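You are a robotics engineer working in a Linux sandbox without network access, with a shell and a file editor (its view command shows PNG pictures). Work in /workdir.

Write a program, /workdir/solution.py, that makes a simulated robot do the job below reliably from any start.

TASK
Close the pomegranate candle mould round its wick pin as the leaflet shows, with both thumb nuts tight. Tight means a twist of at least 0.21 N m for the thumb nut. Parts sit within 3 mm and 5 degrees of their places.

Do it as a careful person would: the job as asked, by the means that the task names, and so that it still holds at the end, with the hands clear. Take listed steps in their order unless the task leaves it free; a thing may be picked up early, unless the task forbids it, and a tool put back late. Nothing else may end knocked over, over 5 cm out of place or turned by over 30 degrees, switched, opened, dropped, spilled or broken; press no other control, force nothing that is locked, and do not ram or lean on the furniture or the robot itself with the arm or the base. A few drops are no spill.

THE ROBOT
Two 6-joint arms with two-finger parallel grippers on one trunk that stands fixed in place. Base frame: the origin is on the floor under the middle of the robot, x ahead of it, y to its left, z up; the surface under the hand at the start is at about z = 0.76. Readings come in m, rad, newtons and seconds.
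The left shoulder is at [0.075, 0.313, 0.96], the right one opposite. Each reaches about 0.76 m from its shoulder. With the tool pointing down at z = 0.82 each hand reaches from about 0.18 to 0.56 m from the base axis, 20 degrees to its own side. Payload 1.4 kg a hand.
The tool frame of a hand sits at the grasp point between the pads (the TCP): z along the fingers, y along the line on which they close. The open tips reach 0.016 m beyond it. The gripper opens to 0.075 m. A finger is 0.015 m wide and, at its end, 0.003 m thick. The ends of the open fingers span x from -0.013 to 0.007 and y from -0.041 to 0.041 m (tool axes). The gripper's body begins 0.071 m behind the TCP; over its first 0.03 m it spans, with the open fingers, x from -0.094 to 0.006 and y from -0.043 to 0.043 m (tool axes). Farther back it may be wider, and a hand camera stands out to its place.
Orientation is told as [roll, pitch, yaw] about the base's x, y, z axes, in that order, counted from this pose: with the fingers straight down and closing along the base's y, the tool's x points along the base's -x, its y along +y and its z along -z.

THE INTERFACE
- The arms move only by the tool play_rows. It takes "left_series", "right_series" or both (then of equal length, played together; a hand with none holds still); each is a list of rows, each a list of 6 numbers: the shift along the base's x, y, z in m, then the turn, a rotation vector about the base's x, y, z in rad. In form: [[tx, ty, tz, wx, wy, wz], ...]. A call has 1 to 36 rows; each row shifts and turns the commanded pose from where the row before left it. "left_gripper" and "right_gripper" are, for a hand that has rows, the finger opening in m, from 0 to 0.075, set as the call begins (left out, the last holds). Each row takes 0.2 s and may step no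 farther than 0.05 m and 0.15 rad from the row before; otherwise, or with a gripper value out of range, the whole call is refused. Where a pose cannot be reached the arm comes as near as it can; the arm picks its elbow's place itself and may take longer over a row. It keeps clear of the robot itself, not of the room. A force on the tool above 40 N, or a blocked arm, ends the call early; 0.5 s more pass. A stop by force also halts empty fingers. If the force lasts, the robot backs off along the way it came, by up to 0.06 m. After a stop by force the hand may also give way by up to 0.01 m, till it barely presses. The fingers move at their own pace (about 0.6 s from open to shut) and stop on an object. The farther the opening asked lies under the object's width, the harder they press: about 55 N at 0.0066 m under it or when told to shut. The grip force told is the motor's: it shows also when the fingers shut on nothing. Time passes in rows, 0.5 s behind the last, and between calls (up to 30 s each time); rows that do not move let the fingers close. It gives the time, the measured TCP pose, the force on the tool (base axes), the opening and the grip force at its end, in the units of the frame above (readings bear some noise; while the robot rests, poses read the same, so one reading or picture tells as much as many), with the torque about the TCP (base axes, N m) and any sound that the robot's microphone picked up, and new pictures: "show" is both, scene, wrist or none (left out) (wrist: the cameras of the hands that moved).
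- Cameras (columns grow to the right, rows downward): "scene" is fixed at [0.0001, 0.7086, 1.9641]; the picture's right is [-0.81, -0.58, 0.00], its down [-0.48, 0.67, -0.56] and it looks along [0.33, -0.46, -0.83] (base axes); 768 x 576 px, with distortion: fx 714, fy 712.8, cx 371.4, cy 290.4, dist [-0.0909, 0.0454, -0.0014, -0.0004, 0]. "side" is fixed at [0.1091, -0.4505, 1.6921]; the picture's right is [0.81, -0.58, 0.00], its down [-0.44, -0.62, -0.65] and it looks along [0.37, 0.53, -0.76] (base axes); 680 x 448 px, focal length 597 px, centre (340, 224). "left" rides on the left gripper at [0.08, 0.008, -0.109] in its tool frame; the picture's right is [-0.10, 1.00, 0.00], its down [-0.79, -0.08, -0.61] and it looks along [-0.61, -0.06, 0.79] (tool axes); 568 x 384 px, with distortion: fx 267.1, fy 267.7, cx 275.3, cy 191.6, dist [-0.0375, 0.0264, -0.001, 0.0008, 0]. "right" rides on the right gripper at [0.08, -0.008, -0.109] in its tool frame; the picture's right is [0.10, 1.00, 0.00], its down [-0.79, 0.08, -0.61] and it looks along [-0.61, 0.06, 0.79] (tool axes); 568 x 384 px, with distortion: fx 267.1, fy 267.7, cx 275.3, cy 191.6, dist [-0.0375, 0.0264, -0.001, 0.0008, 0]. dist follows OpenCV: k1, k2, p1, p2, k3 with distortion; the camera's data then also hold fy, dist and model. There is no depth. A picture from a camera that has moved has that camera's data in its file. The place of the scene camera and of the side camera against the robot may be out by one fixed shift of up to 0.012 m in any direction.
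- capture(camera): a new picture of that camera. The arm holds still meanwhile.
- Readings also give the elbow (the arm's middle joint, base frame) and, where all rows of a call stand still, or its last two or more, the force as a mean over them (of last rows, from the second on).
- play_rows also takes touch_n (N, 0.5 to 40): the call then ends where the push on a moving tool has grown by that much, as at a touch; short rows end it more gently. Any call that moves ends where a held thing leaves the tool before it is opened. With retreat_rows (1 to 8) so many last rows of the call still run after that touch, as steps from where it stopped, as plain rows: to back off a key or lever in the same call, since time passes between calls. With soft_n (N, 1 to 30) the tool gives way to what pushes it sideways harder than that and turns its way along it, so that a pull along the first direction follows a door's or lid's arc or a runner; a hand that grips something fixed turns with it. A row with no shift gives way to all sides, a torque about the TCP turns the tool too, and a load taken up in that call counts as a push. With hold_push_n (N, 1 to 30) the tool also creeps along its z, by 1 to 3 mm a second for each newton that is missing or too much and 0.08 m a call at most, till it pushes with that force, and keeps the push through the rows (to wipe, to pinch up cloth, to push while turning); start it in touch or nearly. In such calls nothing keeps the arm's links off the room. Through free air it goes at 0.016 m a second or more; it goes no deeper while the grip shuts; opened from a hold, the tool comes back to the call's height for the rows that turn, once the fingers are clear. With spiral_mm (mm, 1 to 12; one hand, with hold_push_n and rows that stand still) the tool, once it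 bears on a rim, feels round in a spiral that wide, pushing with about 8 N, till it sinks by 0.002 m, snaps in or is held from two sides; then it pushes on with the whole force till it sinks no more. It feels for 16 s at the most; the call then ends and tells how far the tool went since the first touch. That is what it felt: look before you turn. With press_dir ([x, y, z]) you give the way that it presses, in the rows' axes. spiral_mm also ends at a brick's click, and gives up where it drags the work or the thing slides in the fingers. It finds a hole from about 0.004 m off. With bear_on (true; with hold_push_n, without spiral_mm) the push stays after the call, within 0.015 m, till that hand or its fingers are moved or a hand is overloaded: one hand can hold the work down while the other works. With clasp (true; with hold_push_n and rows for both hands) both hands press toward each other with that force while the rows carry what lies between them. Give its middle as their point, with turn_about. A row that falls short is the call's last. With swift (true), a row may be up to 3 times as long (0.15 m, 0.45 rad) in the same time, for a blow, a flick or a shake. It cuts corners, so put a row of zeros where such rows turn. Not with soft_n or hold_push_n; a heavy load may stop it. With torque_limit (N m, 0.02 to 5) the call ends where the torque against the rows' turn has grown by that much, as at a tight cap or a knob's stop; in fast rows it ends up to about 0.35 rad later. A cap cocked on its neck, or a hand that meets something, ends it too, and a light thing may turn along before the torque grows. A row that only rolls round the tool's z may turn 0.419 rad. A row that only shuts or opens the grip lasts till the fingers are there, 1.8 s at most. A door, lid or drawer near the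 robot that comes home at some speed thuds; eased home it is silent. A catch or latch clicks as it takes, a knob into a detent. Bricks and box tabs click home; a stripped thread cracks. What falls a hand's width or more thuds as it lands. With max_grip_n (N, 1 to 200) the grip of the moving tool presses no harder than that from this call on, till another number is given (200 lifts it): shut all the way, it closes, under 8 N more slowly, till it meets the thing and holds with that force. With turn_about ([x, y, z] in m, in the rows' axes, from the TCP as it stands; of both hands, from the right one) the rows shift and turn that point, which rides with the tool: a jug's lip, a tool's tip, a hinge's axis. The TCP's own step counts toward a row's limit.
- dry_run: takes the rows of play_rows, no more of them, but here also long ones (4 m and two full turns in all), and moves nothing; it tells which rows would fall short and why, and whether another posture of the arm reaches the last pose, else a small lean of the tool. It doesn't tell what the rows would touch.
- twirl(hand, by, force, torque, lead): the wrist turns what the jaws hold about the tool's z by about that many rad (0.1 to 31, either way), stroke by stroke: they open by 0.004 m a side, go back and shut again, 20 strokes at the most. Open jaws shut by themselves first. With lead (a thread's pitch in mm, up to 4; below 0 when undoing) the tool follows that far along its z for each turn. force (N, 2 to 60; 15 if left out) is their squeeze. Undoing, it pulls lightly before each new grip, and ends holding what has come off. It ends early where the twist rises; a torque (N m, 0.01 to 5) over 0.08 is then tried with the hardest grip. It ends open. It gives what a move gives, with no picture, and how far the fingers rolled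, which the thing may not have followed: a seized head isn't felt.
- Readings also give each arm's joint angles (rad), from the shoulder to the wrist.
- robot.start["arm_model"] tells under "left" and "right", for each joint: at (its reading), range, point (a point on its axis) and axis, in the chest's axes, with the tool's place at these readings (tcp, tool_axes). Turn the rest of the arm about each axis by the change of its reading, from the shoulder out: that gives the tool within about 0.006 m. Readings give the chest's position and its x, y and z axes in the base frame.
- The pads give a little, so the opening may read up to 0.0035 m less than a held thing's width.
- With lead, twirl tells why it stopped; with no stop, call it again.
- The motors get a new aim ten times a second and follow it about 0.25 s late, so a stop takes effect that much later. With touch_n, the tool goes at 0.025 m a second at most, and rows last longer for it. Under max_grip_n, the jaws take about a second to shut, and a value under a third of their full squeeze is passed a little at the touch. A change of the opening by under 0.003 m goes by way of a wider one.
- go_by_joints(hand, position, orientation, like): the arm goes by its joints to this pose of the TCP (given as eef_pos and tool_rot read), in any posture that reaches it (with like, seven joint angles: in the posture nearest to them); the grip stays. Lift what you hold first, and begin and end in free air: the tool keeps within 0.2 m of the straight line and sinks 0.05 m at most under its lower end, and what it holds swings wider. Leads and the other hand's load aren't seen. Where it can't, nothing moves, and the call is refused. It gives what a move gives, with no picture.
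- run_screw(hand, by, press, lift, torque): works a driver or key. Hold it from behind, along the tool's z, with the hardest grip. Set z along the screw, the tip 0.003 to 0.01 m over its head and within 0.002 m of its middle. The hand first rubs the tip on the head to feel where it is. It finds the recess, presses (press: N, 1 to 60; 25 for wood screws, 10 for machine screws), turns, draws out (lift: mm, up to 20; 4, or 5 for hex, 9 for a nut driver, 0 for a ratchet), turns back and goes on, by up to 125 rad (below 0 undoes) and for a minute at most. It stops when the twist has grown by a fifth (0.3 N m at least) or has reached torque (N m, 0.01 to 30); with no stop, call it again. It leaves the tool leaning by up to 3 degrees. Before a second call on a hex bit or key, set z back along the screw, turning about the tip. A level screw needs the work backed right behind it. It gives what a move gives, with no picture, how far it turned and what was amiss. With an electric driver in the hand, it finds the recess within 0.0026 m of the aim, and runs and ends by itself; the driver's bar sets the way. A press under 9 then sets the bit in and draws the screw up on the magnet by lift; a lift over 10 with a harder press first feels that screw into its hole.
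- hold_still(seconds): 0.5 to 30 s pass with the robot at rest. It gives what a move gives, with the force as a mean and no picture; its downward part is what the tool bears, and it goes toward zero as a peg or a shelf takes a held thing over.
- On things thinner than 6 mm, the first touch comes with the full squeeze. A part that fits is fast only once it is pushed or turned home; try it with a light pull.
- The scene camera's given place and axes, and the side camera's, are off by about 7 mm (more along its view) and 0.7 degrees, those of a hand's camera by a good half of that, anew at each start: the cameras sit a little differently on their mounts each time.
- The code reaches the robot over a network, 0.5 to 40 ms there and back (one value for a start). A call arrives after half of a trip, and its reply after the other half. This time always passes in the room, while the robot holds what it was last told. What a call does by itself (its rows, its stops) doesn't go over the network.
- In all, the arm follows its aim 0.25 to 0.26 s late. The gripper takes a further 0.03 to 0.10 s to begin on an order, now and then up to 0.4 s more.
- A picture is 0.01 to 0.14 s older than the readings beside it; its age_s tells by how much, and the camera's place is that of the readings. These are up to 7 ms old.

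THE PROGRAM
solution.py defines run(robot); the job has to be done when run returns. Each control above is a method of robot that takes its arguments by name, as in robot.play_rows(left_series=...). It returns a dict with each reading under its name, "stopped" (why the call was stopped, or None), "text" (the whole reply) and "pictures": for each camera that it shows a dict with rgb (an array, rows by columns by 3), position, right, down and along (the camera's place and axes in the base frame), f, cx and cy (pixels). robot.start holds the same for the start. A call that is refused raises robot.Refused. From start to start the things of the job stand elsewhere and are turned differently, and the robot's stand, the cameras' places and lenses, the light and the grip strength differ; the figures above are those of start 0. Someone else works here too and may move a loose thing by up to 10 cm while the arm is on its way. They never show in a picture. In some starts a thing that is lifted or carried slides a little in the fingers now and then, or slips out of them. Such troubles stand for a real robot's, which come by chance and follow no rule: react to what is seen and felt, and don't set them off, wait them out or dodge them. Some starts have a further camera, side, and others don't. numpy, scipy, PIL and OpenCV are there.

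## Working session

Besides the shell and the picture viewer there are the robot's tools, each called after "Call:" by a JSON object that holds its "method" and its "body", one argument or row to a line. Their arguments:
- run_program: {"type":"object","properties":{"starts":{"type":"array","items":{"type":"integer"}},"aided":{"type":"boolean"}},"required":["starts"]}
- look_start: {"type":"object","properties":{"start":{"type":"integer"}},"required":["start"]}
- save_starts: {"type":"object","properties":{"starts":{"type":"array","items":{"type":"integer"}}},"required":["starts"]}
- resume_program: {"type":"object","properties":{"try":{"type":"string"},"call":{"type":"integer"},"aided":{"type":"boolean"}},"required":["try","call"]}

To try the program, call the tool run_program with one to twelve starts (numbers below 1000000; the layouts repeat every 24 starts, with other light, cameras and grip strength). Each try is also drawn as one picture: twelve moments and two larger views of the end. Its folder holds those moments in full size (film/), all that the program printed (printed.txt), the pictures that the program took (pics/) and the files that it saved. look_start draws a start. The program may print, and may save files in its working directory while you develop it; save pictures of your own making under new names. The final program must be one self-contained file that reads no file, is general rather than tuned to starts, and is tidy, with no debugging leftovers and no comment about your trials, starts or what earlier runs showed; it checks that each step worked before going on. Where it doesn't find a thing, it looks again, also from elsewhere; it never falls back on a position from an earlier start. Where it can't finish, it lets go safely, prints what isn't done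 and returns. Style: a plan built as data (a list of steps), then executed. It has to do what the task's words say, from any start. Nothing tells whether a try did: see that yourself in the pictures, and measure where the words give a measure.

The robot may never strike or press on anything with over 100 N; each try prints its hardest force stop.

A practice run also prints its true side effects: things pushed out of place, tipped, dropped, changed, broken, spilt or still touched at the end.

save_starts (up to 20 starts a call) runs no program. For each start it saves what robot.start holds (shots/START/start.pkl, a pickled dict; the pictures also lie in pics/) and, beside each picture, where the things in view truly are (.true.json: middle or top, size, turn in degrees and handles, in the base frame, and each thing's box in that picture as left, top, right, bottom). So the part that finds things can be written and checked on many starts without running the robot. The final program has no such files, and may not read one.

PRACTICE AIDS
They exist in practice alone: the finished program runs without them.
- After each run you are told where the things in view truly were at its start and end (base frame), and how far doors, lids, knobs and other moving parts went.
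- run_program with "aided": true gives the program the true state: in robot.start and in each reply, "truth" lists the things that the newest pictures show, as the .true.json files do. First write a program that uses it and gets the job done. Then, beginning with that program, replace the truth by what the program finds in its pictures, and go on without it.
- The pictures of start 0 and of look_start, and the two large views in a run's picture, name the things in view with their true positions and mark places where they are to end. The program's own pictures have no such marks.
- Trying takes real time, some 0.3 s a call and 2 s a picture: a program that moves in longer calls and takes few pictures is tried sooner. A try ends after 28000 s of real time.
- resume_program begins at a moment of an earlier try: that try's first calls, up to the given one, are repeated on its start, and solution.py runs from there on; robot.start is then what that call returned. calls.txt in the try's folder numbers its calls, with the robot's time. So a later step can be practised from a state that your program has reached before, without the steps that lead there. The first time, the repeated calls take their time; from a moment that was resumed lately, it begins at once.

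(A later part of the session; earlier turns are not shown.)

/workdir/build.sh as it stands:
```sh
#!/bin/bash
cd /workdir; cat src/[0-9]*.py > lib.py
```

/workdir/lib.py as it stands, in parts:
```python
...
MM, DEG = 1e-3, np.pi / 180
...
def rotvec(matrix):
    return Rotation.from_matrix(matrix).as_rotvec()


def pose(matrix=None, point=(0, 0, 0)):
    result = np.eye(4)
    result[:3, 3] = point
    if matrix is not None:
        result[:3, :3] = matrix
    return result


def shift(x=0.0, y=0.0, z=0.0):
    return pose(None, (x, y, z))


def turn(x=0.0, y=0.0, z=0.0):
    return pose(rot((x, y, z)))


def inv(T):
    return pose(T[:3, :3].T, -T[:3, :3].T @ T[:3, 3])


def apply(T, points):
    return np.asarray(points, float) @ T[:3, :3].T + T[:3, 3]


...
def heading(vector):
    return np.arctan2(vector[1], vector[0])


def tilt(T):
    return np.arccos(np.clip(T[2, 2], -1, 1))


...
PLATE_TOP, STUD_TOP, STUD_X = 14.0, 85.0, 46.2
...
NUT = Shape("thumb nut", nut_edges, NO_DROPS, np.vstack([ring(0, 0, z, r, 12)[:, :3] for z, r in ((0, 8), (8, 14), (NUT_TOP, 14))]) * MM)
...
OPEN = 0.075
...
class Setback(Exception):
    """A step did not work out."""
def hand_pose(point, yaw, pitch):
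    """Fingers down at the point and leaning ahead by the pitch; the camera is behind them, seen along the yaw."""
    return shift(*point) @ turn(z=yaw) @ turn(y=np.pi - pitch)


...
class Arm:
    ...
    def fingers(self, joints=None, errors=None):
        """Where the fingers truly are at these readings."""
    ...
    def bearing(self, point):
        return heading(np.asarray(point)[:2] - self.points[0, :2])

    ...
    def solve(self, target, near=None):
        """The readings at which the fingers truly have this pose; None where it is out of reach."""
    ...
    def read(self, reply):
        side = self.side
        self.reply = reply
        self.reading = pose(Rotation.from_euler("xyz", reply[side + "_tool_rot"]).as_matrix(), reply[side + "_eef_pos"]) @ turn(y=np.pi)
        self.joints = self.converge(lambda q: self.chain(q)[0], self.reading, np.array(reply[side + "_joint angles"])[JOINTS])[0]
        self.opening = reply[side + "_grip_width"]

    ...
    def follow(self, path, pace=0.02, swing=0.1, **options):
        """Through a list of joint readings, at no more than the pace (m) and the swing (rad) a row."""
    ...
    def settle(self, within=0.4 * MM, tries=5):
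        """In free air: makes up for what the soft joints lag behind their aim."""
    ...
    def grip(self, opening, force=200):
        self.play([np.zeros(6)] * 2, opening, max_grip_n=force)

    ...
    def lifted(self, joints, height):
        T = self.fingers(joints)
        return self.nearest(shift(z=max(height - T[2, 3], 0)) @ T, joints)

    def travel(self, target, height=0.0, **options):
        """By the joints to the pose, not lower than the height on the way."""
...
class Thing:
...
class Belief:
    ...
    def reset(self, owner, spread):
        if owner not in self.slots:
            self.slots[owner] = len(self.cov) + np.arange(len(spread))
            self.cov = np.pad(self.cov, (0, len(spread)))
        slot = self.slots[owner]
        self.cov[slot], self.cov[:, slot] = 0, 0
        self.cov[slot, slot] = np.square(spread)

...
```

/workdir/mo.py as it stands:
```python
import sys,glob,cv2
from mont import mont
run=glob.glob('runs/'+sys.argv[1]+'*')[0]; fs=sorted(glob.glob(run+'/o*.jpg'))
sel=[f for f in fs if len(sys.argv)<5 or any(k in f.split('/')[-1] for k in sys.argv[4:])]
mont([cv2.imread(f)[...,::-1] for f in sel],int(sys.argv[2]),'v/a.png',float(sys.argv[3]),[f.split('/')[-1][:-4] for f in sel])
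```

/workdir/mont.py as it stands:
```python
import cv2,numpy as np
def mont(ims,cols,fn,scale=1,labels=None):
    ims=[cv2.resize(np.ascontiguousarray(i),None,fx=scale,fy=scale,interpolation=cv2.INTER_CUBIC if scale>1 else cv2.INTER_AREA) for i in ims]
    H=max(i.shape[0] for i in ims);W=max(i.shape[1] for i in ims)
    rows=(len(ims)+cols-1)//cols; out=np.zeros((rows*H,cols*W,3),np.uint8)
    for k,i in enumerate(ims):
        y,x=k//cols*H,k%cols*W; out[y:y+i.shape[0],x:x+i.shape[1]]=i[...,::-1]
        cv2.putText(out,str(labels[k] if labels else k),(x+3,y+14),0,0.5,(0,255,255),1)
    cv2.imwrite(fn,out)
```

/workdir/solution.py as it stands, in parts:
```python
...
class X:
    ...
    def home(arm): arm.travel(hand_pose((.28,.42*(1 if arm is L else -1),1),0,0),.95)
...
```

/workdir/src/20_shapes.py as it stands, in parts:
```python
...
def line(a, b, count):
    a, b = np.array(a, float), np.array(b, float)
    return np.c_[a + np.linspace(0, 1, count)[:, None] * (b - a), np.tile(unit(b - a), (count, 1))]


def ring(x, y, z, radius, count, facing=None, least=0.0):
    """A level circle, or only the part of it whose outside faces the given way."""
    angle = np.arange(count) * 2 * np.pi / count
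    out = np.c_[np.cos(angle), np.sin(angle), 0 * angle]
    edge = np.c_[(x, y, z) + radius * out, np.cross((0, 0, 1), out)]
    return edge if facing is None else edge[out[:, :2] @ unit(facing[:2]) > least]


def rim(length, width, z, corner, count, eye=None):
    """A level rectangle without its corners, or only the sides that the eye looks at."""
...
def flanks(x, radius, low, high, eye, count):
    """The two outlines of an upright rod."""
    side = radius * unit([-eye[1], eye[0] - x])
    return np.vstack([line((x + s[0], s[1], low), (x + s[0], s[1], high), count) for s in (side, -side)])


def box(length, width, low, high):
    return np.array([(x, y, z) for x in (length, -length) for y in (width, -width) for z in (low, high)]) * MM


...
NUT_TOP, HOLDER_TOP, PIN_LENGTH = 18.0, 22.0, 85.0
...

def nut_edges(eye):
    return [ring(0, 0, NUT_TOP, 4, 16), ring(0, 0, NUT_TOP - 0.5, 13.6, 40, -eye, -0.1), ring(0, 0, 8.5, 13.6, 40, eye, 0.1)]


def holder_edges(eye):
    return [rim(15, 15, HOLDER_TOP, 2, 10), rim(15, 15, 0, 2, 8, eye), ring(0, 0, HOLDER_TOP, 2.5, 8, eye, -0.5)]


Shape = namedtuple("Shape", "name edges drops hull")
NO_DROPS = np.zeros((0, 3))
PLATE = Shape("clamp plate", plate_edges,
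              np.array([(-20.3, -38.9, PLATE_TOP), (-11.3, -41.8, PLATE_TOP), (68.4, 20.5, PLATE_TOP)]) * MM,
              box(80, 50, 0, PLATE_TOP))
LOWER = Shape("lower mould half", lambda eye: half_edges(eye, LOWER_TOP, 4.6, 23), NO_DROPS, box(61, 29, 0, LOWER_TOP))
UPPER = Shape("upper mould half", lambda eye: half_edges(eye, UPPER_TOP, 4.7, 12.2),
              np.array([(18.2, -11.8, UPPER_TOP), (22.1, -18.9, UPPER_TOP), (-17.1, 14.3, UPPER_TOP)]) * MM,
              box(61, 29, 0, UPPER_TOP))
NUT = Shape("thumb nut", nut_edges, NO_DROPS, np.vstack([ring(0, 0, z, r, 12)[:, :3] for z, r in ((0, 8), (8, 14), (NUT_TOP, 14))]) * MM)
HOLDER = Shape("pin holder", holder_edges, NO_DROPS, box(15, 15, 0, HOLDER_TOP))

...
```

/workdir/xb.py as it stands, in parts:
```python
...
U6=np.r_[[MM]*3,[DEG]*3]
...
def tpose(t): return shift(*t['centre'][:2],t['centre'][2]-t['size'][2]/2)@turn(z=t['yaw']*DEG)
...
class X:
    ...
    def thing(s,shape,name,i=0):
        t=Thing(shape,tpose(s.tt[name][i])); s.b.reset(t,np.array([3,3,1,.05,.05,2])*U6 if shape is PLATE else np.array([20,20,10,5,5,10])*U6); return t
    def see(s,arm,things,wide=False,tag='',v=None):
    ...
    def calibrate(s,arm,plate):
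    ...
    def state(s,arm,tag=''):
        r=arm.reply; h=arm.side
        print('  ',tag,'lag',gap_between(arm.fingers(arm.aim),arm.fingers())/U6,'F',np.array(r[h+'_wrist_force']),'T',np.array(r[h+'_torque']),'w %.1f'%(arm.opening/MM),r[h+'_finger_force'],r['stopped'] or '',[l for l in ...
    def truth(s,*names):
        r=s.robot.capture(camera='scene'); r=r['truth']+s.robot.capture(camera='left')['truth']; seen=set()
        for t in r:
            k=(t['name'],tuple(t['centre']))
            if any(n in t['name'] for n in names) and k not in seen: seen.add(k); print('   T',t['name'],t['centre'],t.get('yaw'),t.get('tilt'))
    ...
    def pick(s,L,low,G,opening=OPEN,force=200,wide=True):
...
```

View /workdir/v/a.png

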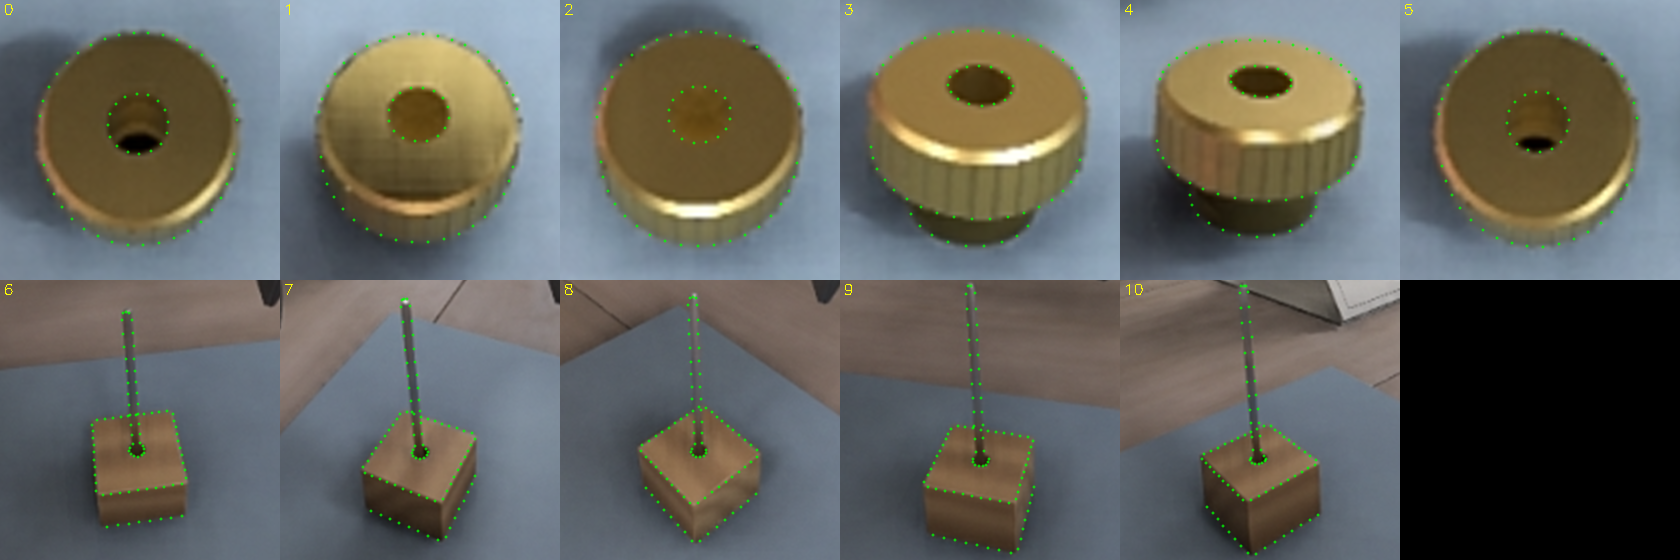

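```bash
cd /workdir && python3 - <<'EOF'
s=open('src/20_shapes.py').read()
a=s.index('def nut_edges'); b=s.index('Shape = namedtuple')
s=s[:a]+'''def nut_edges(eye):
    boss = ring(0, 0, 0, 9, 24, eye)
    clear = norm(boss[:, :2] + (eye[:2] - boss[:, :2]) * 9 / max(eye[2], 9), axis=1) > 15
    return [ring(0, 0, NUT_TOP, 4.25, 16), ring(0, 0, NUT_TOP - 1, 14, 40, -eye), ring(0, 0, 8.9, 14, 40, eye, 0.1), boss[clear]]


def holder_edges(eye):
    return [rim(16, 16, HOLDER_TOP, 2, 10), rim(16, 16, 0, 2, 8, eye), ring(0, 0, HOLDER_TOP, 2.8, 12, eye, -0.6)]


def pin_edges(eye):
    ends = [ring(0, 0, 0.3, 1.2, 24, eye, 0.8), ring(0, 0, PIN_LENGTH - 0.3, 1.2, 24, -eye, 0.8)]
    return [flanks(0, 1.45, 2, PIN_LENGTH - 2, eye, 28)] + ends


'''+s[b:]
s=s.replace('box(15, 15, 0, HOLDER_TOP))','box(16, 16, 0, HOLDER_TOP))\nPIN = Shape("wick pin", pin_edges, NO_DROPS, box(1.5, 1.5, 0, PIN_LENGTH))').replace('((0, 8), (8, 14), (NUT_TOP, 14))','((0, 9), (9, 14), (NUT_TOP, 14))')
open('src/20_shapes.py','w').write(s)
s=open('xb.py').read()
s+='''    def home(s,arm): arm.travel(hand_pose((.28,.42*(1 if arm.side=='left' else -1),1),0,0),.95)
    def lag(s,L): return L.fingers()[2,3]-L.fingers(L.aim)[2,3]
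    def half(s,L,low,plate,z0,flips):
        best=None
        for pitch in (0,.1,.2,.3,.4,.5):
            for f1 in (0,np.pi):
                G=hand_pose((0,0,.02),f1,pitch)
                for f2 in flips:
                    P=shift(z=z0)@turn(z=f2)
                    if best is None and all(L.solve(T) is not None for T in (low.pose@G,shift(z=.075)@low.pose@G,plate.pose@P@G,shift(z=.125-z0)@plate.pose@P@G)): best=(G,P); print(pitch,f1,f2)
        G,P=best
        s.pick(L,low,G)
        def at(dx=0,dy=0,dz=0): return plate.pose@P@shift(dx,dy,dz)@inv(L.in_hand)
        top=.085-z0; hi=.108-z0
        L.travel(at(dz=hi+.005),.93); s.see(L,[plate]); L.line(at(dz=hi)); s.see(L,[plate],tag='hover')
        L.line(at(dz=top+.004)); L.settle(.6*MM,3); s.state(L,'hover')
        for dz in (top-.002,top-.006,top-.012,.015,.004,-.001,-.005):
            L.line(at(dz=dz),pace=.003); s.state(L,'dz%.0f'%(dz/MM))
            if s.lag(L)>.007: raise Setback('blocked')
        low.pose=plate.pose@P; s.b.reset(low,.5*U6)
        L.line(at(dz=-.001)); L.grip(OPEN); L.load=None; L.follow([L.lifted(L.aim,.9)])
'''
open('xb.py','w').write(s)
EOF
cat > x3.py <<'EOF'
def run(robot):
    x=X(robot); L=x.A['left']; R=x.A['right']
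    plate=x.thing(PLATE,'mould clamp plate'); low=x.thing(LOWER,'lower mould half'); up=x.thing(UPPER,'upper mould half')
    x.calibrate(L,plate)
    x.half(L,low,plate,.014,(0,np.pi))
    x.see(L,[low],tag='low')
    t=x.tt['wick pin'][0]; hold=Thing(HOLDER,shift(*t['centre'][:2],.769)@turn(z=t['yaw']*DEG)); x.b.reset(hold,np.array([5,5,2,.3,.3,5])*U6)
    pin=Thing(PIN,hold.pose@shift(z=.004))
    S=low.pose@shift(z=.012)
    for pitch in np.arange(0,.6,.1):
        Gp=hand_pose(pin.pose[:3,3]+(0,0,.055),L.bearing(pin.pose[:3,3]),pitch); Gs=hand_pose(S[:3,3]+(0,0,.055),L.bearing(S[:3,3]),pitch)
        if all(L.solve(shift(z=dz)@T) is not None for T in (Gp,Gs) for dz in (0,.065)): break
    print('pitch',pitch); G=inv(hold.pose)@Gp
    L.travel(shift(z=.06)@Gp,.92,opening=.03); x.see(L,[hold],tag='hold')
    L.line(hold.pose@G@shift(z=-.03)); x.see(L,[hold],tag='hold')
    L.line(hold.pose@G); L.settle(.7*MM,3); x.see(L,[hold],tag='hold'); L.grip(0); x.state(L,'shut')
    pin.pose=hold.pose@shift(z=.004); L.load=pin; L.in_hand=inv(L.fingers())@pin.pose; print('inhand',L.in_hand[:3,3]/MM,rotvec(L.in_hand[:3,:3])/DEG)
    x.see(L,[hold],tag='pin')
    L.line(shift(z=.025)@hold.pose@G,pace=.004); x.state(L,'up'); L.line(shift(z=.06)@hold.pose@G); x.see(L,[],tag='pin'); print('inhand',L.in_hand[:3,3]/MM)
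    yaw=heading((Gs@L.in_hand)[:3,0])
    def at(dz,dx=0,dy=0): return shift(*apply(low.pose,(dx,dy,.012+dz)))@turn(z=yaw)@inv(L.in_hand)
    L.travel(at(.06),.93); x.see(L,[low],tag='pin')
    L.line(at(.02)); x.see(L,[low],tag='pin')
    L.line(at(.004)); L.settle(.6*MM,3); x.see(L,[low],tag='pin')
    for dz in np.arange(0,-.03,-.002):
        L.line(at(dz)); x.state(L,'dz%.0f'%(dz/MM))
        if x.lag(L)>.010: break
    x.see(L,[low],tag='pin'); x.truth('pin','lower mould half')
    L.line(shift(z=-.002)@L.fingers()); L.grip(.03); L.load=None; L.follow([L.lifted(L.aim,.92)]); x.see(L,[low],tag='pin')
    x.truth('pin','lower mould half')
EOF
sh build.sh; cat lib.py xb.py x3.py > solution.py
```

```text
(no output)
```

Call:
{"method": "run_program", "body": {
  "starts": [1],
  "aided": true
}}

```text
start 1: the program ran to its end; ended at 101 s after 83 calls; force stops 0; side effects: none; picture: runs/012_start1/film.png
truly, at the start (base frame, m): mould clamp plate middle [0.447, 0.057, 0.803], turned 179.0 degrees; lower mould half middle [0.437, 0.326, 0.786], turned 20.0 degrees; wick pin middle [0.543, 0.264, 0.816], turned -98.0 degrees; upper mould half middle [0.435, -0.146, 0.784], turned 59.0 degrees; thumb nut middle [0.649, -0.332, 0.769], turned -65.0 degrees; thumb nut middle [0.617, -0.204, 0.778], turned 155.0 degrees; sponge middle [0.225, -0.63, 0.776]; craft stick middle [0.47, 0.485, 0.761], turned -92.0 degrees; craft stick middle [0.483, 0.474, 0.761], turned -92.0 degrees; craft stick middle [0.497, 0.491, 0.761], turned -90.0 degrees; craft stick middle [0.512, 0.469, 0.761], turned -88.0 degrees; craft stick middle [0.537, 0.497, 0.761], turned -81.0 degrees; lower mould board middle [0.483, 0.272, 0.775], turned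 -98.0 degrees; candle snuffer middle [0.257, -0.77, 0.775], turned 174.0 degrees; trivet middle [0.45, -0.71, 0.769], turned -85.0 degrees; kitchen scale tare button middle [0.164, 0.775, 0.779], slid to -0.0 (shut 0.0, open 0.002)
truly, at the end (base frame, m): mould clamp plate middle [0.447, 0.057, 0.803], turned 179.0 degrees; lower mould half middle [0.447, 0.056, 0.791], turned -1.0 degrees; wick pin middle [0.445, 0.058, 0.818], turned -126.0 degrees; upper mould half middle [0.435, -0.146, 0.784], turned 59.0 degrees; thumb nut middle [0.649, -0.332, 0.769], turned -65.0 degrees; thumb nut middle [0.617, -0.204, 0.778], turned 155.0 degrees; lower mould board middle [0.483, 0.272, 0.775], turned -98.0 degrees; sponge middle [0.225, -0.63, 0.776]; upper mould board middle [0.51, -0.24, 0.764], turned -90.0 degrees; mould leaflet middle [0.778, -0.078, 0.893], turned -83.0 degrees; candle snuffer middle [0.257, -0.77, 0.775], turned 174.0 degrees; trivet middle [0.45, -0.71, 0.769], turned -85.0 degrees; steel wax pitcher middle [0.613, -0.526, 0.808], turned 60.0 degrees; craft stick middle [0.512, 0.469, 0.761], turned -88.0 degrees; craft stick middle [0.483, 0.474, 0.761], turned -92.0 degrees
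truly, parts that move: kitchen scale tare button slides from 0 (shut) to 2 (open) mm: -0 at the start, -0 to -0 on the way, -0 at the end
 0.01]
   up lag [ 0.56 -0.32 -0.5   0.17 -0.3  -0.33] F [0.4 0.4 0. ] T [-0.04  0.    0.01] w 1.6 54.9  []
   held m0.61 [ 0.1   0.23 -0.04 -0.12 -0.33  0.  ]
inhand [12.88  0.13 55.13]
   held m0.71 [ 0.23  0.19  0.06 -0.06 -0.29  0.  ]
  see l lower pin m0.73 s0.90 [ 0.18  0.97 -0.22  0.16 -0.01 -0.11] post [ 0.2   0.87 -0.23  0.1  -0.05 -0.07]
   held m0.55 [-0.38 -0.01 -0.11  0.01  0.75  0.  ]
  see l lower pin m0.71 s0.91 [-0.84 -1.02 -0.16 -0.39 -0.03 -0.04] post [-0.72 -0.64 -0.03 -0.12  0.04 -0.01]
   held m0.70 [ 0.22  0.53  0.28 -0.03 -0.45 -0.  ]
  see l lower pin m0.71 s0.88 [ 1.09  0.73 -0.09 -0.56 -0.26  0.17] post [ 0.6   0.57 -0.01 -0.16 -0.07  0.04]
   dz0 lag [ 0.08  0.09  0.52 -0.13  0.21  0.06] F [ 0.6 -1.1  3.2] T [-0.02  0.02 -0.01] w 1.6 54.8  []
   dz-2 lag [-0.1   0.9   1.23 -0.07  0.3   0.06] F [ 2.9 -0.9  6.6] T [0.   0.   0.01] w 1.6 54.4  []
   dz-4 lag [-0.31  0.71  2.83 -0.07  0.3   0.06] F [ 1.9 -1.   8.5] T [ 0.03  0.08 -0.02] w 1.6 55.2  []
   dz-6 lag [-1.3   1.52  2.46  0.16  0.48  0.09] F [-0.2 -0.3  0.1] T [ 0.04  0.03 -0.03] w 1.6 55.3  []
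   dz-8 lag [-0.42  1.52  1.06  0.11  0.39  0.09] F [-0.1 -0.1  1.1] T [0.06 0.01 0.  ] w 1.6 55.4  []
   dz-10 lag [-0.84  1.34  0.88  0.05  0.29  0.09] F [ 0.  -0.2  0.8] T [ 0.02  0.03 -0.02] w 1.6 55.1  []
   dz-12 lag [-0.85  1.45  1.59 -0.01  0.19  0.09] F [-0.8  0.6  1. ] T [0.03 0.07 0.  ] w 1.6 55.3  []
   dz-14 lag [-0.96  1.56  2.3  -0.01  0.19  0.09] F [1.  0.  5.4] T [0.02 0.   0.01] w 1.6 55.0  []
   dz-16 lag [-0.87  1.56  3.69  0.05  0.29  0.09] F [-2.5  1.6  6.4] T [0.03 0.01 0.  ] w 1.6 54.7  []
   dz-18 lag [-0.88  1.77  5.39  0.05  0.29  0.2 ] F [0.5 1.2 9.3] T [ 0.06  0.02 -0.01] w 1.6 55.0  []
   dz-20 lag [-1.08  1.87  6.99  0.1   0.39  0.2 ] F [ 0.5 -1.4 14.6] T [0.07 0.05 0.03] w 1.6 56.0  []
   dz-22 lag [-1.5   1.59  8.41  0.05  0.29  0.09] F [ 1.3 -0.1 16.9] T [ 0.06  0.03 -0.03] w 1.8 55.2  []
   dz-24 lag [-1.4   1.99 10.11  0.05  0.29  0.09] F [ 0.  -0.1 19.8] T [0.08 0.03 0.  ] w 1.8 54.6  []
   held m0.49 [ 0.18  0.81  0.5  -0.04 -0.21  0.  ]
  see l lower pin m0.66 s0.80 [-0.6   1.03 -2.11  0.17  0.26  0.31] post [-0.43  0.66 -1.1   0.03  0.07  0.12]
   T lower mould half [0.447, 0.056, 0.791] -1.0 0
   T wick pin [0.447, 0.056, 0.818] -126.0 0
  see l lower pin m0.72 s0.95 [ 0.4   0.18  0.93  0.29 -0.05 -0.17] post [ 0.53 -0.11  0.37 -0.01 -0.11 -0.06]
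   T lower mould half [0.447, 0.056, 0.791] -1.0 0
   T wick pin [0.445, 0.058, 0.818] -126.0 5
```

```bash
cd /workdir && head -32 runs/012_start1/printed.txt | tail -25 | cut -c1-170; python3 mo.py 012 3 0.48 _pin; ls v
```

```text
0.1 0 3.141592653589793
  see l lower pick m0.84 s1.00 [ 2.78 -0.2   1.78  0.4  -0.56  0.27] post [ 2.78 -0.2   1.78  0.39 -0.56  0.27]
  see l lower pick m0.82 s1.00 [-0.16 -0.98  0.19 -0.01  0.04 -0.2 ] post [-0.1  -0.74  0.13 -0.05  0.03 -0.12]
   shut lag [-0.52  0.53 -0.02 -0.15  0.13  0.04] F [-1.8  0.7  1.8] T [ 0.1  -0.12  0.  ] w 58.0 54.9  []
   held m0.71 [ 0.18  0.72  0.11  0.3  -0.13  0.06]
   held m0.72 [ 0.11 -0.18 -0.07 -0.21 -0.05 -0.03]
  see l clamp  m0.00 s0.00 [ 0.  0.  0. -0.  0.  0.] post [ 0.  0.  0. -0.  0.  0.]
   held m0.74 [-0.01  0.01 -0.01  0.01  0.02 -0.  ]
  see l clamp hover m0.00 s0.00 [ 0.  0.  0.  0. -0. -0.] post [ 0.  0.  0.  0. -0. -0.]
   hover lag [-0.25  0.76 -1.4   0.17  0.06  0.08] F [-0.2 -0.8 -4. ] T [-0.03  0.   -0.01] w 58.0 54.8  []
   dz69 lag [-0.37  0.17  1.4   0.   -0.05 -0.05] F [ 4.3 -2.4 -1.2] T [ 0.07  0.   -0.02] w 58.0 55.5  []
   dz65 lag [-0.87 -0.13  0.9  -0.11  0.   -0.06] F [ 2.3 -0.3 -1.5] T [-0.03  0.02 -0.03] w 58.0 55.0  []
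   dz59 lag [-0.28  0.07  2.2  -0.23 -0.06  0.05] F [ 0.5 -1.1 -1.6] T [ 0.03  0.02 -0.01] w 58.0 54.8  []
   dz15 lag [-0.43 -0.37  3.26 -0.29  0.1   0.15] F [-0.7 -0.2 -1.4] T [ 0.    0.01 -0.02] w 58.0 55.0  []
   dz4 lag [-0.61 -0.68  3.27 -0.3   0.21  0.15] F [-0.2 -0.6 -1.8] T [-0.03  0.03  0.06] w 58.0 55.7  []
   dz-1 lag [-0.5  -0.99  2.98 -0.3   0.21  0.04] F [-1.1  0.7 -2.4] T [0.03 0.03 0.  ] w 58.0 54.8  []
   dz-5 lag [-0.29 -0.19  5.89 -0.24  0.21  0.16] F [-0.4 -2.5  5.8] T [ 0.17 -0.37  0.06] w 58.0 54.9  []
  see l lower low m0.76 s0.96 [-0.49 -1.59  0.33 -0.48 -0.44  0.13] post [-0.6  -1.36  0.41 -0.07 -0.26  0.12]
pitch 0.2
  see l pin h hold m0.82 s1.00 [ 1.32  2.27 -1.32  0.5  -0.33  0.08] post [ 1.19  1.95 -0.89  0.09 -0.01  0.16]
  see l pin h hold m0.81 s1.00 [ 1.13  0.74  0.32  0.83 -0.18 -0.37] post [ 0.79  0.4   0.33  0.13  0.07 -0.14]
  see l pin h hold m0.81 s0.97 [ 0.02  0.17 -0.08  0.46 -0.04  0.21] post [ 0.01  0.03 -0.04  0.09 -0.01  0.08]
   shut lag [-0.61 -0.04 -0.24  0.06  0.18 -0.2 ] F [-1.8 -0.5  0.5] T [-0.02  0.04  0.01] w 1.6 55.0  []
inhand [10.12  0.05 53.86] [ 125.17 -117.87  -12.33]
   held m0.34 [-0.03 -2.7  -1.74  0.05  0.3   0.  ]
a.png
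b.png
m0.png
m1.png
```

View /workdir/v/a.png

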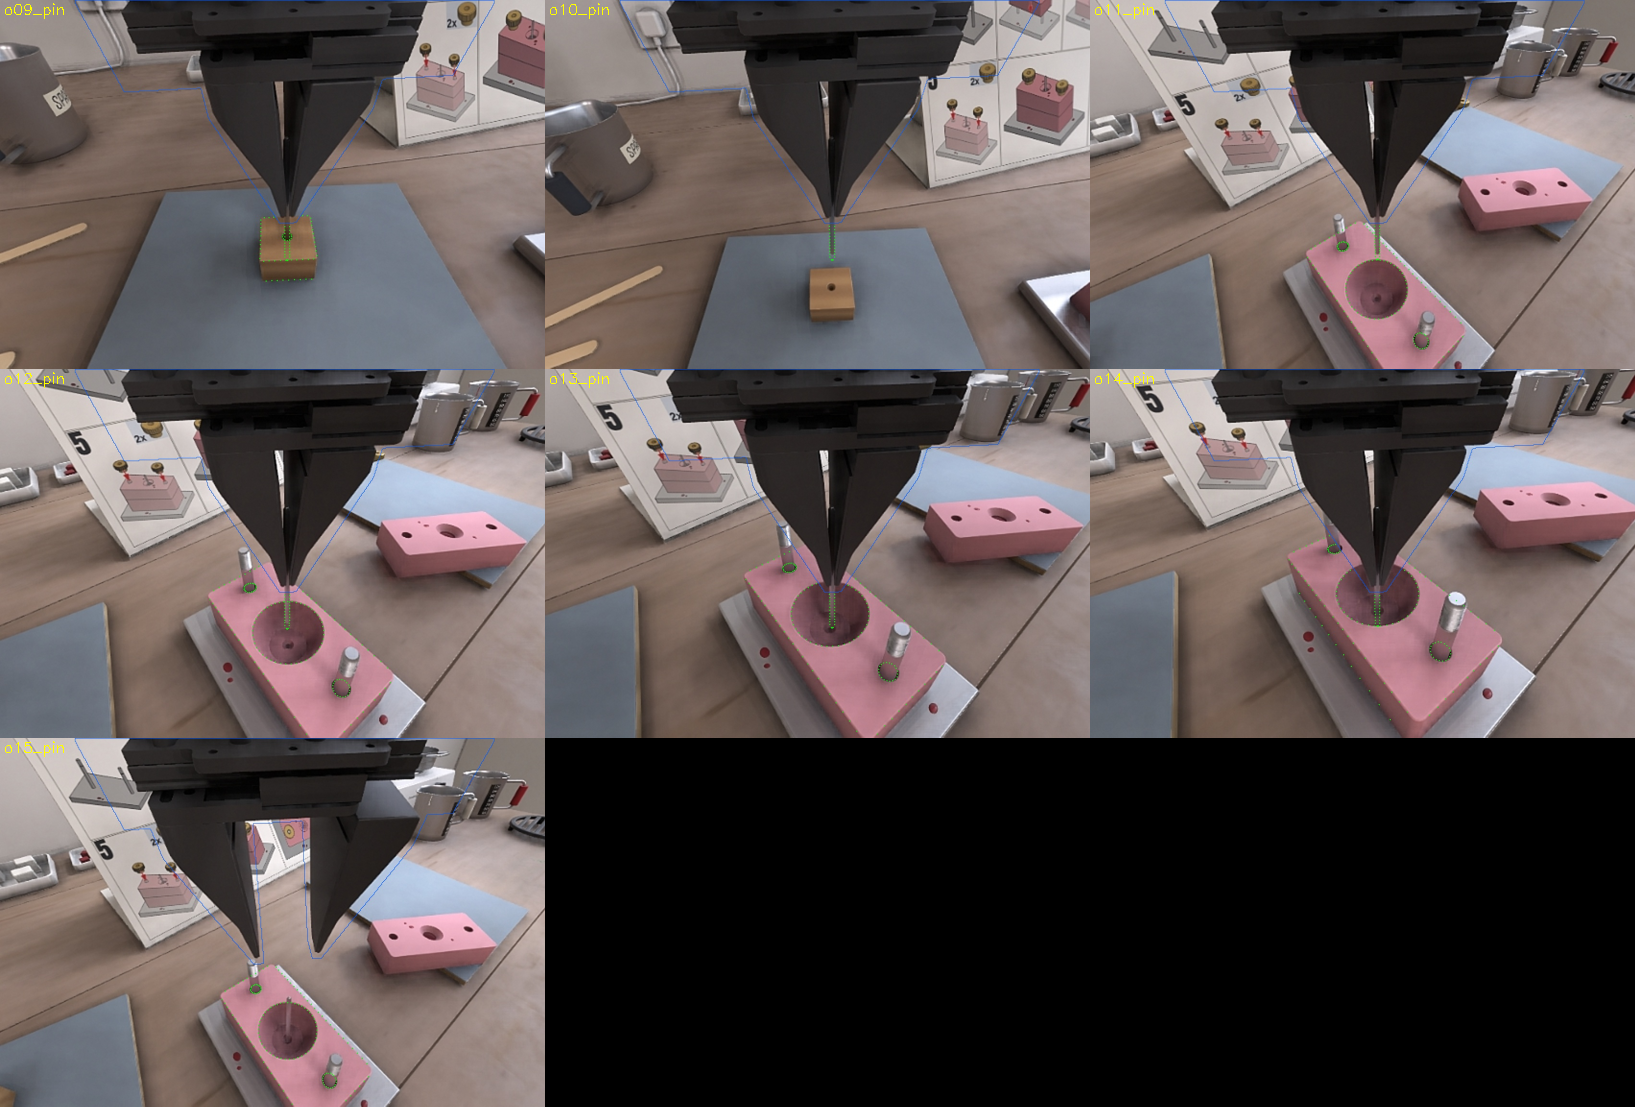

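```bash
cd /workdir && python3 - <<'EOF'
s=open('x3.py').read()
a=s.index("    x.see(L,[low],tag='low')"); b=s.index("    for dz in np.arange(0,-.03,-.002)")
body=s[a:b].replace(",tag='pin'","").replace(",tag='hold'","").replace(",tag='low'","").replace("x.see(L,[hold])\n    L.line(shift(z=.025)","\n    L.line(shift(z=.025)")
body=body.replace("    x.see(L,[hold])\n    L.line(shift(z=.025)","    L.line(shift(z=.025)")
f="def do_pin(x,L,low):\n"+body+'''    for dz in np.arange(0,-.02,-.002):
        L.line(at(dz))
        if x.lag(L)>.006 or (dz<-.009 and L.reply['left_wrist_force'][2]>4): break
    x.state(L,'dz%.0f'%(dz/MM))
    L.grip(.012); L.load=None; L.follow([L.lifted(L.aim,.92)],pace=.01)
'''
open('xb.py','a').write(f)
EOF
cat > x4.py <<'EOF'
def run(robot):
    x=X(robot); L=x.A['left']; R=x.A['right']
    plate=x.thing(PLATE,'mould clamp plate'); low=x.thing(LOWER,'lower mould half'); up=x.thing(UPPER,'upper mould half')
    x.calibrate(L,plate); x.home(L); x.calibrate(R,plate); x.home(R)
    x.half(L,low,plate,.014,(0,np.pi)); do_pin(x,L,low); x.home(L); x.truth('pin')
    x.half(R,up,plate,.048,(0,)); x.see(R,[up],tag='up'); x.truth('pin','upper mould half')
    t=min(x.tt['thumb nut'],key=lambda t:t['centre'][0]); nut=Thing(NUT,tpose(t)); x.b.reset(nut,np.array([5,5,2,.5,.5,1])*U6)
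    sx=min((STUD_X,-STUD_X),key=lambda s:apply(plate.pose,(s*MM,0,0))[1])*MM
    def stud(z): return apply(up.pose,(sx,0,.03+z))
    def H(p,yaw,pitch): return hand_pose(p+(0,0,.013),yaw,pitch)@shift(z=-.0095)
    p=nut.pose[:3,3]
    for pitch in np.arange(0,.8,.05):
        if all(R.solve(H(q+(0,0,dz),R.bearing(q)+dy,pitch)) is not None for q,dz,dy in((p,0,0),(p,.07,0),(stud(0),.05,0),(stud(0),.01,.7),(stud(0),.01,-.7))): break
    print('pitch',pitch); G=inv(nut.pose)@H(p,R.bearing(p),pitch)
    x.pick(R,nut,G,.05,wide=False)
    az=R.bearing(stud(0)); y0=heading((H(stud(0),az,pitch)@R.in_hand)[:3,0])
    def at(z,yaw=0): return shift(*stud(z))@turn(z=y0+yaw)@inv(R.in_hand)
    R.travel(at(.04,.7),.9); x.see(R,[up],tag='nut'); R.line(at(.02,.7)); x.see(R,[up],tag='nut')
    R.line(at(.011,.7)); R.settle(.6*MM,3)
    def rep(tag):
        N=inv(up.pose)@R.fingers()@R.in_hand; r=R.reply
        print('  ',tag,'nut',(N[:3,3]-(sx,0,.03))/MM,'tilt %.1f'%(tilt(N)/DEG),'F',np.array(r['right_wrist_force']),'Tz',r['right_torque'][2],'w%.1f'%(R.opening/MM),r['stopped'] or '',r.get('sound',''))
    for z in (.009,.007,.005,.003,.001):
        R.line(at(z,.7)); rep('z%.0f'%(z/MM))
    x.see(R,[up],tag='nut')
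    for a in (.35,0,-.35,-.7):
        R.line(at(.001,a)); rep('a%.1f'%a)
    x.see(R,[up],tag='nut'); x.truth('nut'); print(R.reply['text'])
    R.line(shift(z=.002)@R.fingers()); rep('pull'); R.line(shift(z=.004)@R.fingers(R.aim)); rep('pull')
EOF
sh build.sh; cat lib.py xb.py x4.py > solution.py
```

```text
(no output)
```

Call:
{"method": "run_program", "body": {
  "starts": [19],
  "aided": true
}}

```text
start 19: the program ran to its end; ended at 214 s after 152 calls; force stops 0; side effects: mould nut0 is still touched; picture: runs/013_start19/film.png
truly, at the start (base frame, m): mould clamp plate middle [0.457, 0.02, 0.803], turned -84.0 degrees; lower mould half middle [0.417, 0.198, 0.786], turned 30.0 degrees; wick pin middle [0.595, 0.258, 0.816], turned -92.0 degrees; upper mould half middle [0.482, -0.179, 0.784], turned -112.0 degrees; thumb nut middle [0.506, -0.275, 0.778], turned 102.0 degrees; thumb nut middle [0.585, -0.274, 0.778], turned -161.0 degrees; sponge middle [0.225, -0.63, 0.776]; craft stick middle [0.47, 0.485, 0.761], turned -92.0 degrees; craft stick middle [0.483, 0.474, 0.761], turned -92.0 degrees; craft stick middle [0.497, 0.491, 0.761], turned -90.0 degrees; craft stick middle [0.512, 0.469, 0.761], turned -88.0 degrees; trivet middle [0.45, -0.71, 0.769], turned -85.0 degrees; candle snuffer middle [0.257, -0.77, 0.775], turned 174.0 degrees; craft stick middle [0.537, 0.497, 0.761], turned -81.0 degrees; upper mould board middle [0.507, -0.266, 0.764], turned -91.0 degrees; kitchen scale tare button middle [0.164, 0.775, 0.779], slid to -0.0 (shut 0.0, open 0.002)
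truly, at the end (base frame, m): mould clamp plate middle [0.457, 0.02, 0.803], turned -83.0 degrees; lower mould half middle [0.457, 0.021, 0.791], turned -83.0 degrees; wick pin middle [0.457, 0.018, 0.819], turned -121.0 degrees; upper mould half middle [0.456, 0.02, 0.823], turned -83.0 degrees; thumb nut middle [0.462, -0.025, 0.854], turned 95.0 degrees; thumb nut middle [0.585, -0.274, 0.778], turned -161.0 degrees; upper mould board middle [0.507, -0.266, 0.764], turned -91.0 degrees; lower mould board middle [0.534, 0.259, 0.775], turned -92.0 degrees; craft stick middle [0.47, 0.485, 0.761], turned -92.0 degrees; craft stick middle [0.483, 0.474, 0.761], turned -92.0 degrees; craft stick middle [0.497, 0.491, 0.761], turned -90.0 degrees; craft stick middle [0.512, 0.469, 0.761], turned -88.0 degrees; mould leaflet middle [0.811, -0.112, 0.893], turned -89.0 degrees; craft stick middle [0.537, 0.497, 0.761], turned -81.0 degrees; craft stick middle [0.582, 0.465, 0.761], turned -66.0 degrees; kitchen scale tare button middle [0.164, 0.775, 0.779], slid to -0.0 (shut 0.0, open 0.002)
truly, parts that move: kitchen scale tare button slides from 0 (shut) to 2 (open) mm: -0 at the start, -0 to -0 on the way, -0 at the end; left hot plate heat dial turns from 210 (shut) to 0 (open) degrees: 210 at the start, 210 to 210 on the way, 210 at the end
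0.05 -0.01  0.04] w 26.3 59.0  []
   held m0.76 [-0.58  0.01 -0.07 -0.04 -0.35  0.  ]
   held m0.78 [-0.    0.04  0.1  -0.18 -0.09  0.  ]
  see r upper nut m0.66 s0.46 [ 0.03  2.42  0.09  1.27 -0.02 -0.37] post [ 0.09  1.8   0.22  0.38  0.02 -0.2 ]
   held m0.67 [-0.   -0.04 -0.01 -0.11  0.03  0.  ]
  see r upper nut m0.71 s0.43 [ 1.1   0.43  0.51 -0.21  0.03 -0.08] post [ 0.56  0.41  0.14 -0.    0.04 -0.07]
   z9 nut [-0.07  0.56 11.47] tilt 0.1 F [-0.6 -0.1 -0.2] Tz -0.01 w26.3  
   z7 nut [ 0.55 -0.6   8.89] tilt 0.3 F [2.5 1.9 0.3] Tz 0.03 w26.3  
   z5 nut [ 0.84 -0.49  7.7 ] tilt 0.1 F [3.7 3.1 4.4] Tz 0.01 w26.3  
   z3 nut [ 0.74 -0.64  7.2 ] tilt 0.1 F [3.9 3.6 5.5] Tz -0.01 w26.3  
   z1 nut [ 0.75 -0.38  6.8 ] tilt 0.1 F [-4.8 -2.6  2.4] Tz 0.02 w26.3  
   held m0.60 [-0.04 -0.08 -0.1  -0.22 -0.32  0.  ]
  see r upper nut m0.72 s0.36 [ 0.34 -0.79 -0.28 -0.61 -0.1   0.06] post [ 0.15 -0.34 -0.29 -0.07 -0.04  0.02]
   a0.3 nut [0.19 0.41 6.86] tilt 0.4 F [-4.  -4.3  2.1] Tz 0.07 w26.3  
   a0.0 nut [0.32 0.6  6.68] tilt 0.1 F [-6.2 -4.7  1.9] Tz 0.04 w26.3  
   a-0.3 nut [-0.36  0.37  7.02] tilt 0.0 F [3.7 2.4 5.8] Tz 0.05 w26.3  
   a-0.7 nut [0.16 0.71 6.5 ] tilt 0.1 F [-4.9 -2.8  0.9] Tz 0.0 w26.3  
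   held m0.74 [ 0.04 -0.44 -0.41 -0.03 -0.15 -0.  ]
  see r upper nut m0.70 s0.78 [ 1.25  1.05 -0.52  0.82 -0.45 -0.15] post [ 1.14  0.84 -0.49  0.48 -0.28 -0.09]
   T thumb nut [0.461, -0.025, 0.853] 95.0 0
   T thumb nut [0.585, -0.274, 0.778] -161.0 0
time: 212.5
left_eef_pos: [0.2784, 0.419, 0.9977]
left_tool_rot: [0.002, 0.037, 0.007]
left_wrist_force: [-1.2, 0.4, -0.5]
left_mean force: [0.21, -0.1, -0.03]
left_torque: [0.0, -0.01, 0.0]
left_grip_width: 0.0115
left_finger_force: 0.1
left_joint angles: [-0.417, 0.093, 0.0, 1.665, 1.417, 1.587, -0.41]
left_elbow: [0.1021, 0.3204, 1.2228]
right_eef_pos: [0.462, -0.0255, 0.8663]
right_tool_rot: [-0.035, -0.142, -0.089]
right_wrist_force: [-4.0, -2.9, 0.5]
right_mean force: [-5.15, -2.85, 0.19]
right_torque: [0.07, -0.05, 0.0]
right_grip_width: 0.0263
right_finger_force: 58.7
right_joint angles: [0.583, 1.042, 0.0, 0.698, 1.311, 1.686, 0.668]
right_elbow: [0.2673, -0.1622, 1.0933]
right joints allow a turn about the tool's z of: [1.396, -2.793]
chest position: [0.0001, 0.0001, 0.96]
chest axes: [[1.0, 0.0, 0.0], [0.0, 1.0, 0.0], [0.0, 0.0, 1.0]]
   pull nut [-0.39  0.86  7.69] tilt 1.1 F [-8.3 -4.1 -9.8] Tz -0.01 w26.3  
   pull nut [-0.28  1.52  8.86] tilt 1.2 F [ -5.7  -3.1 -12.9] Tz 0.02 w26.3
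```

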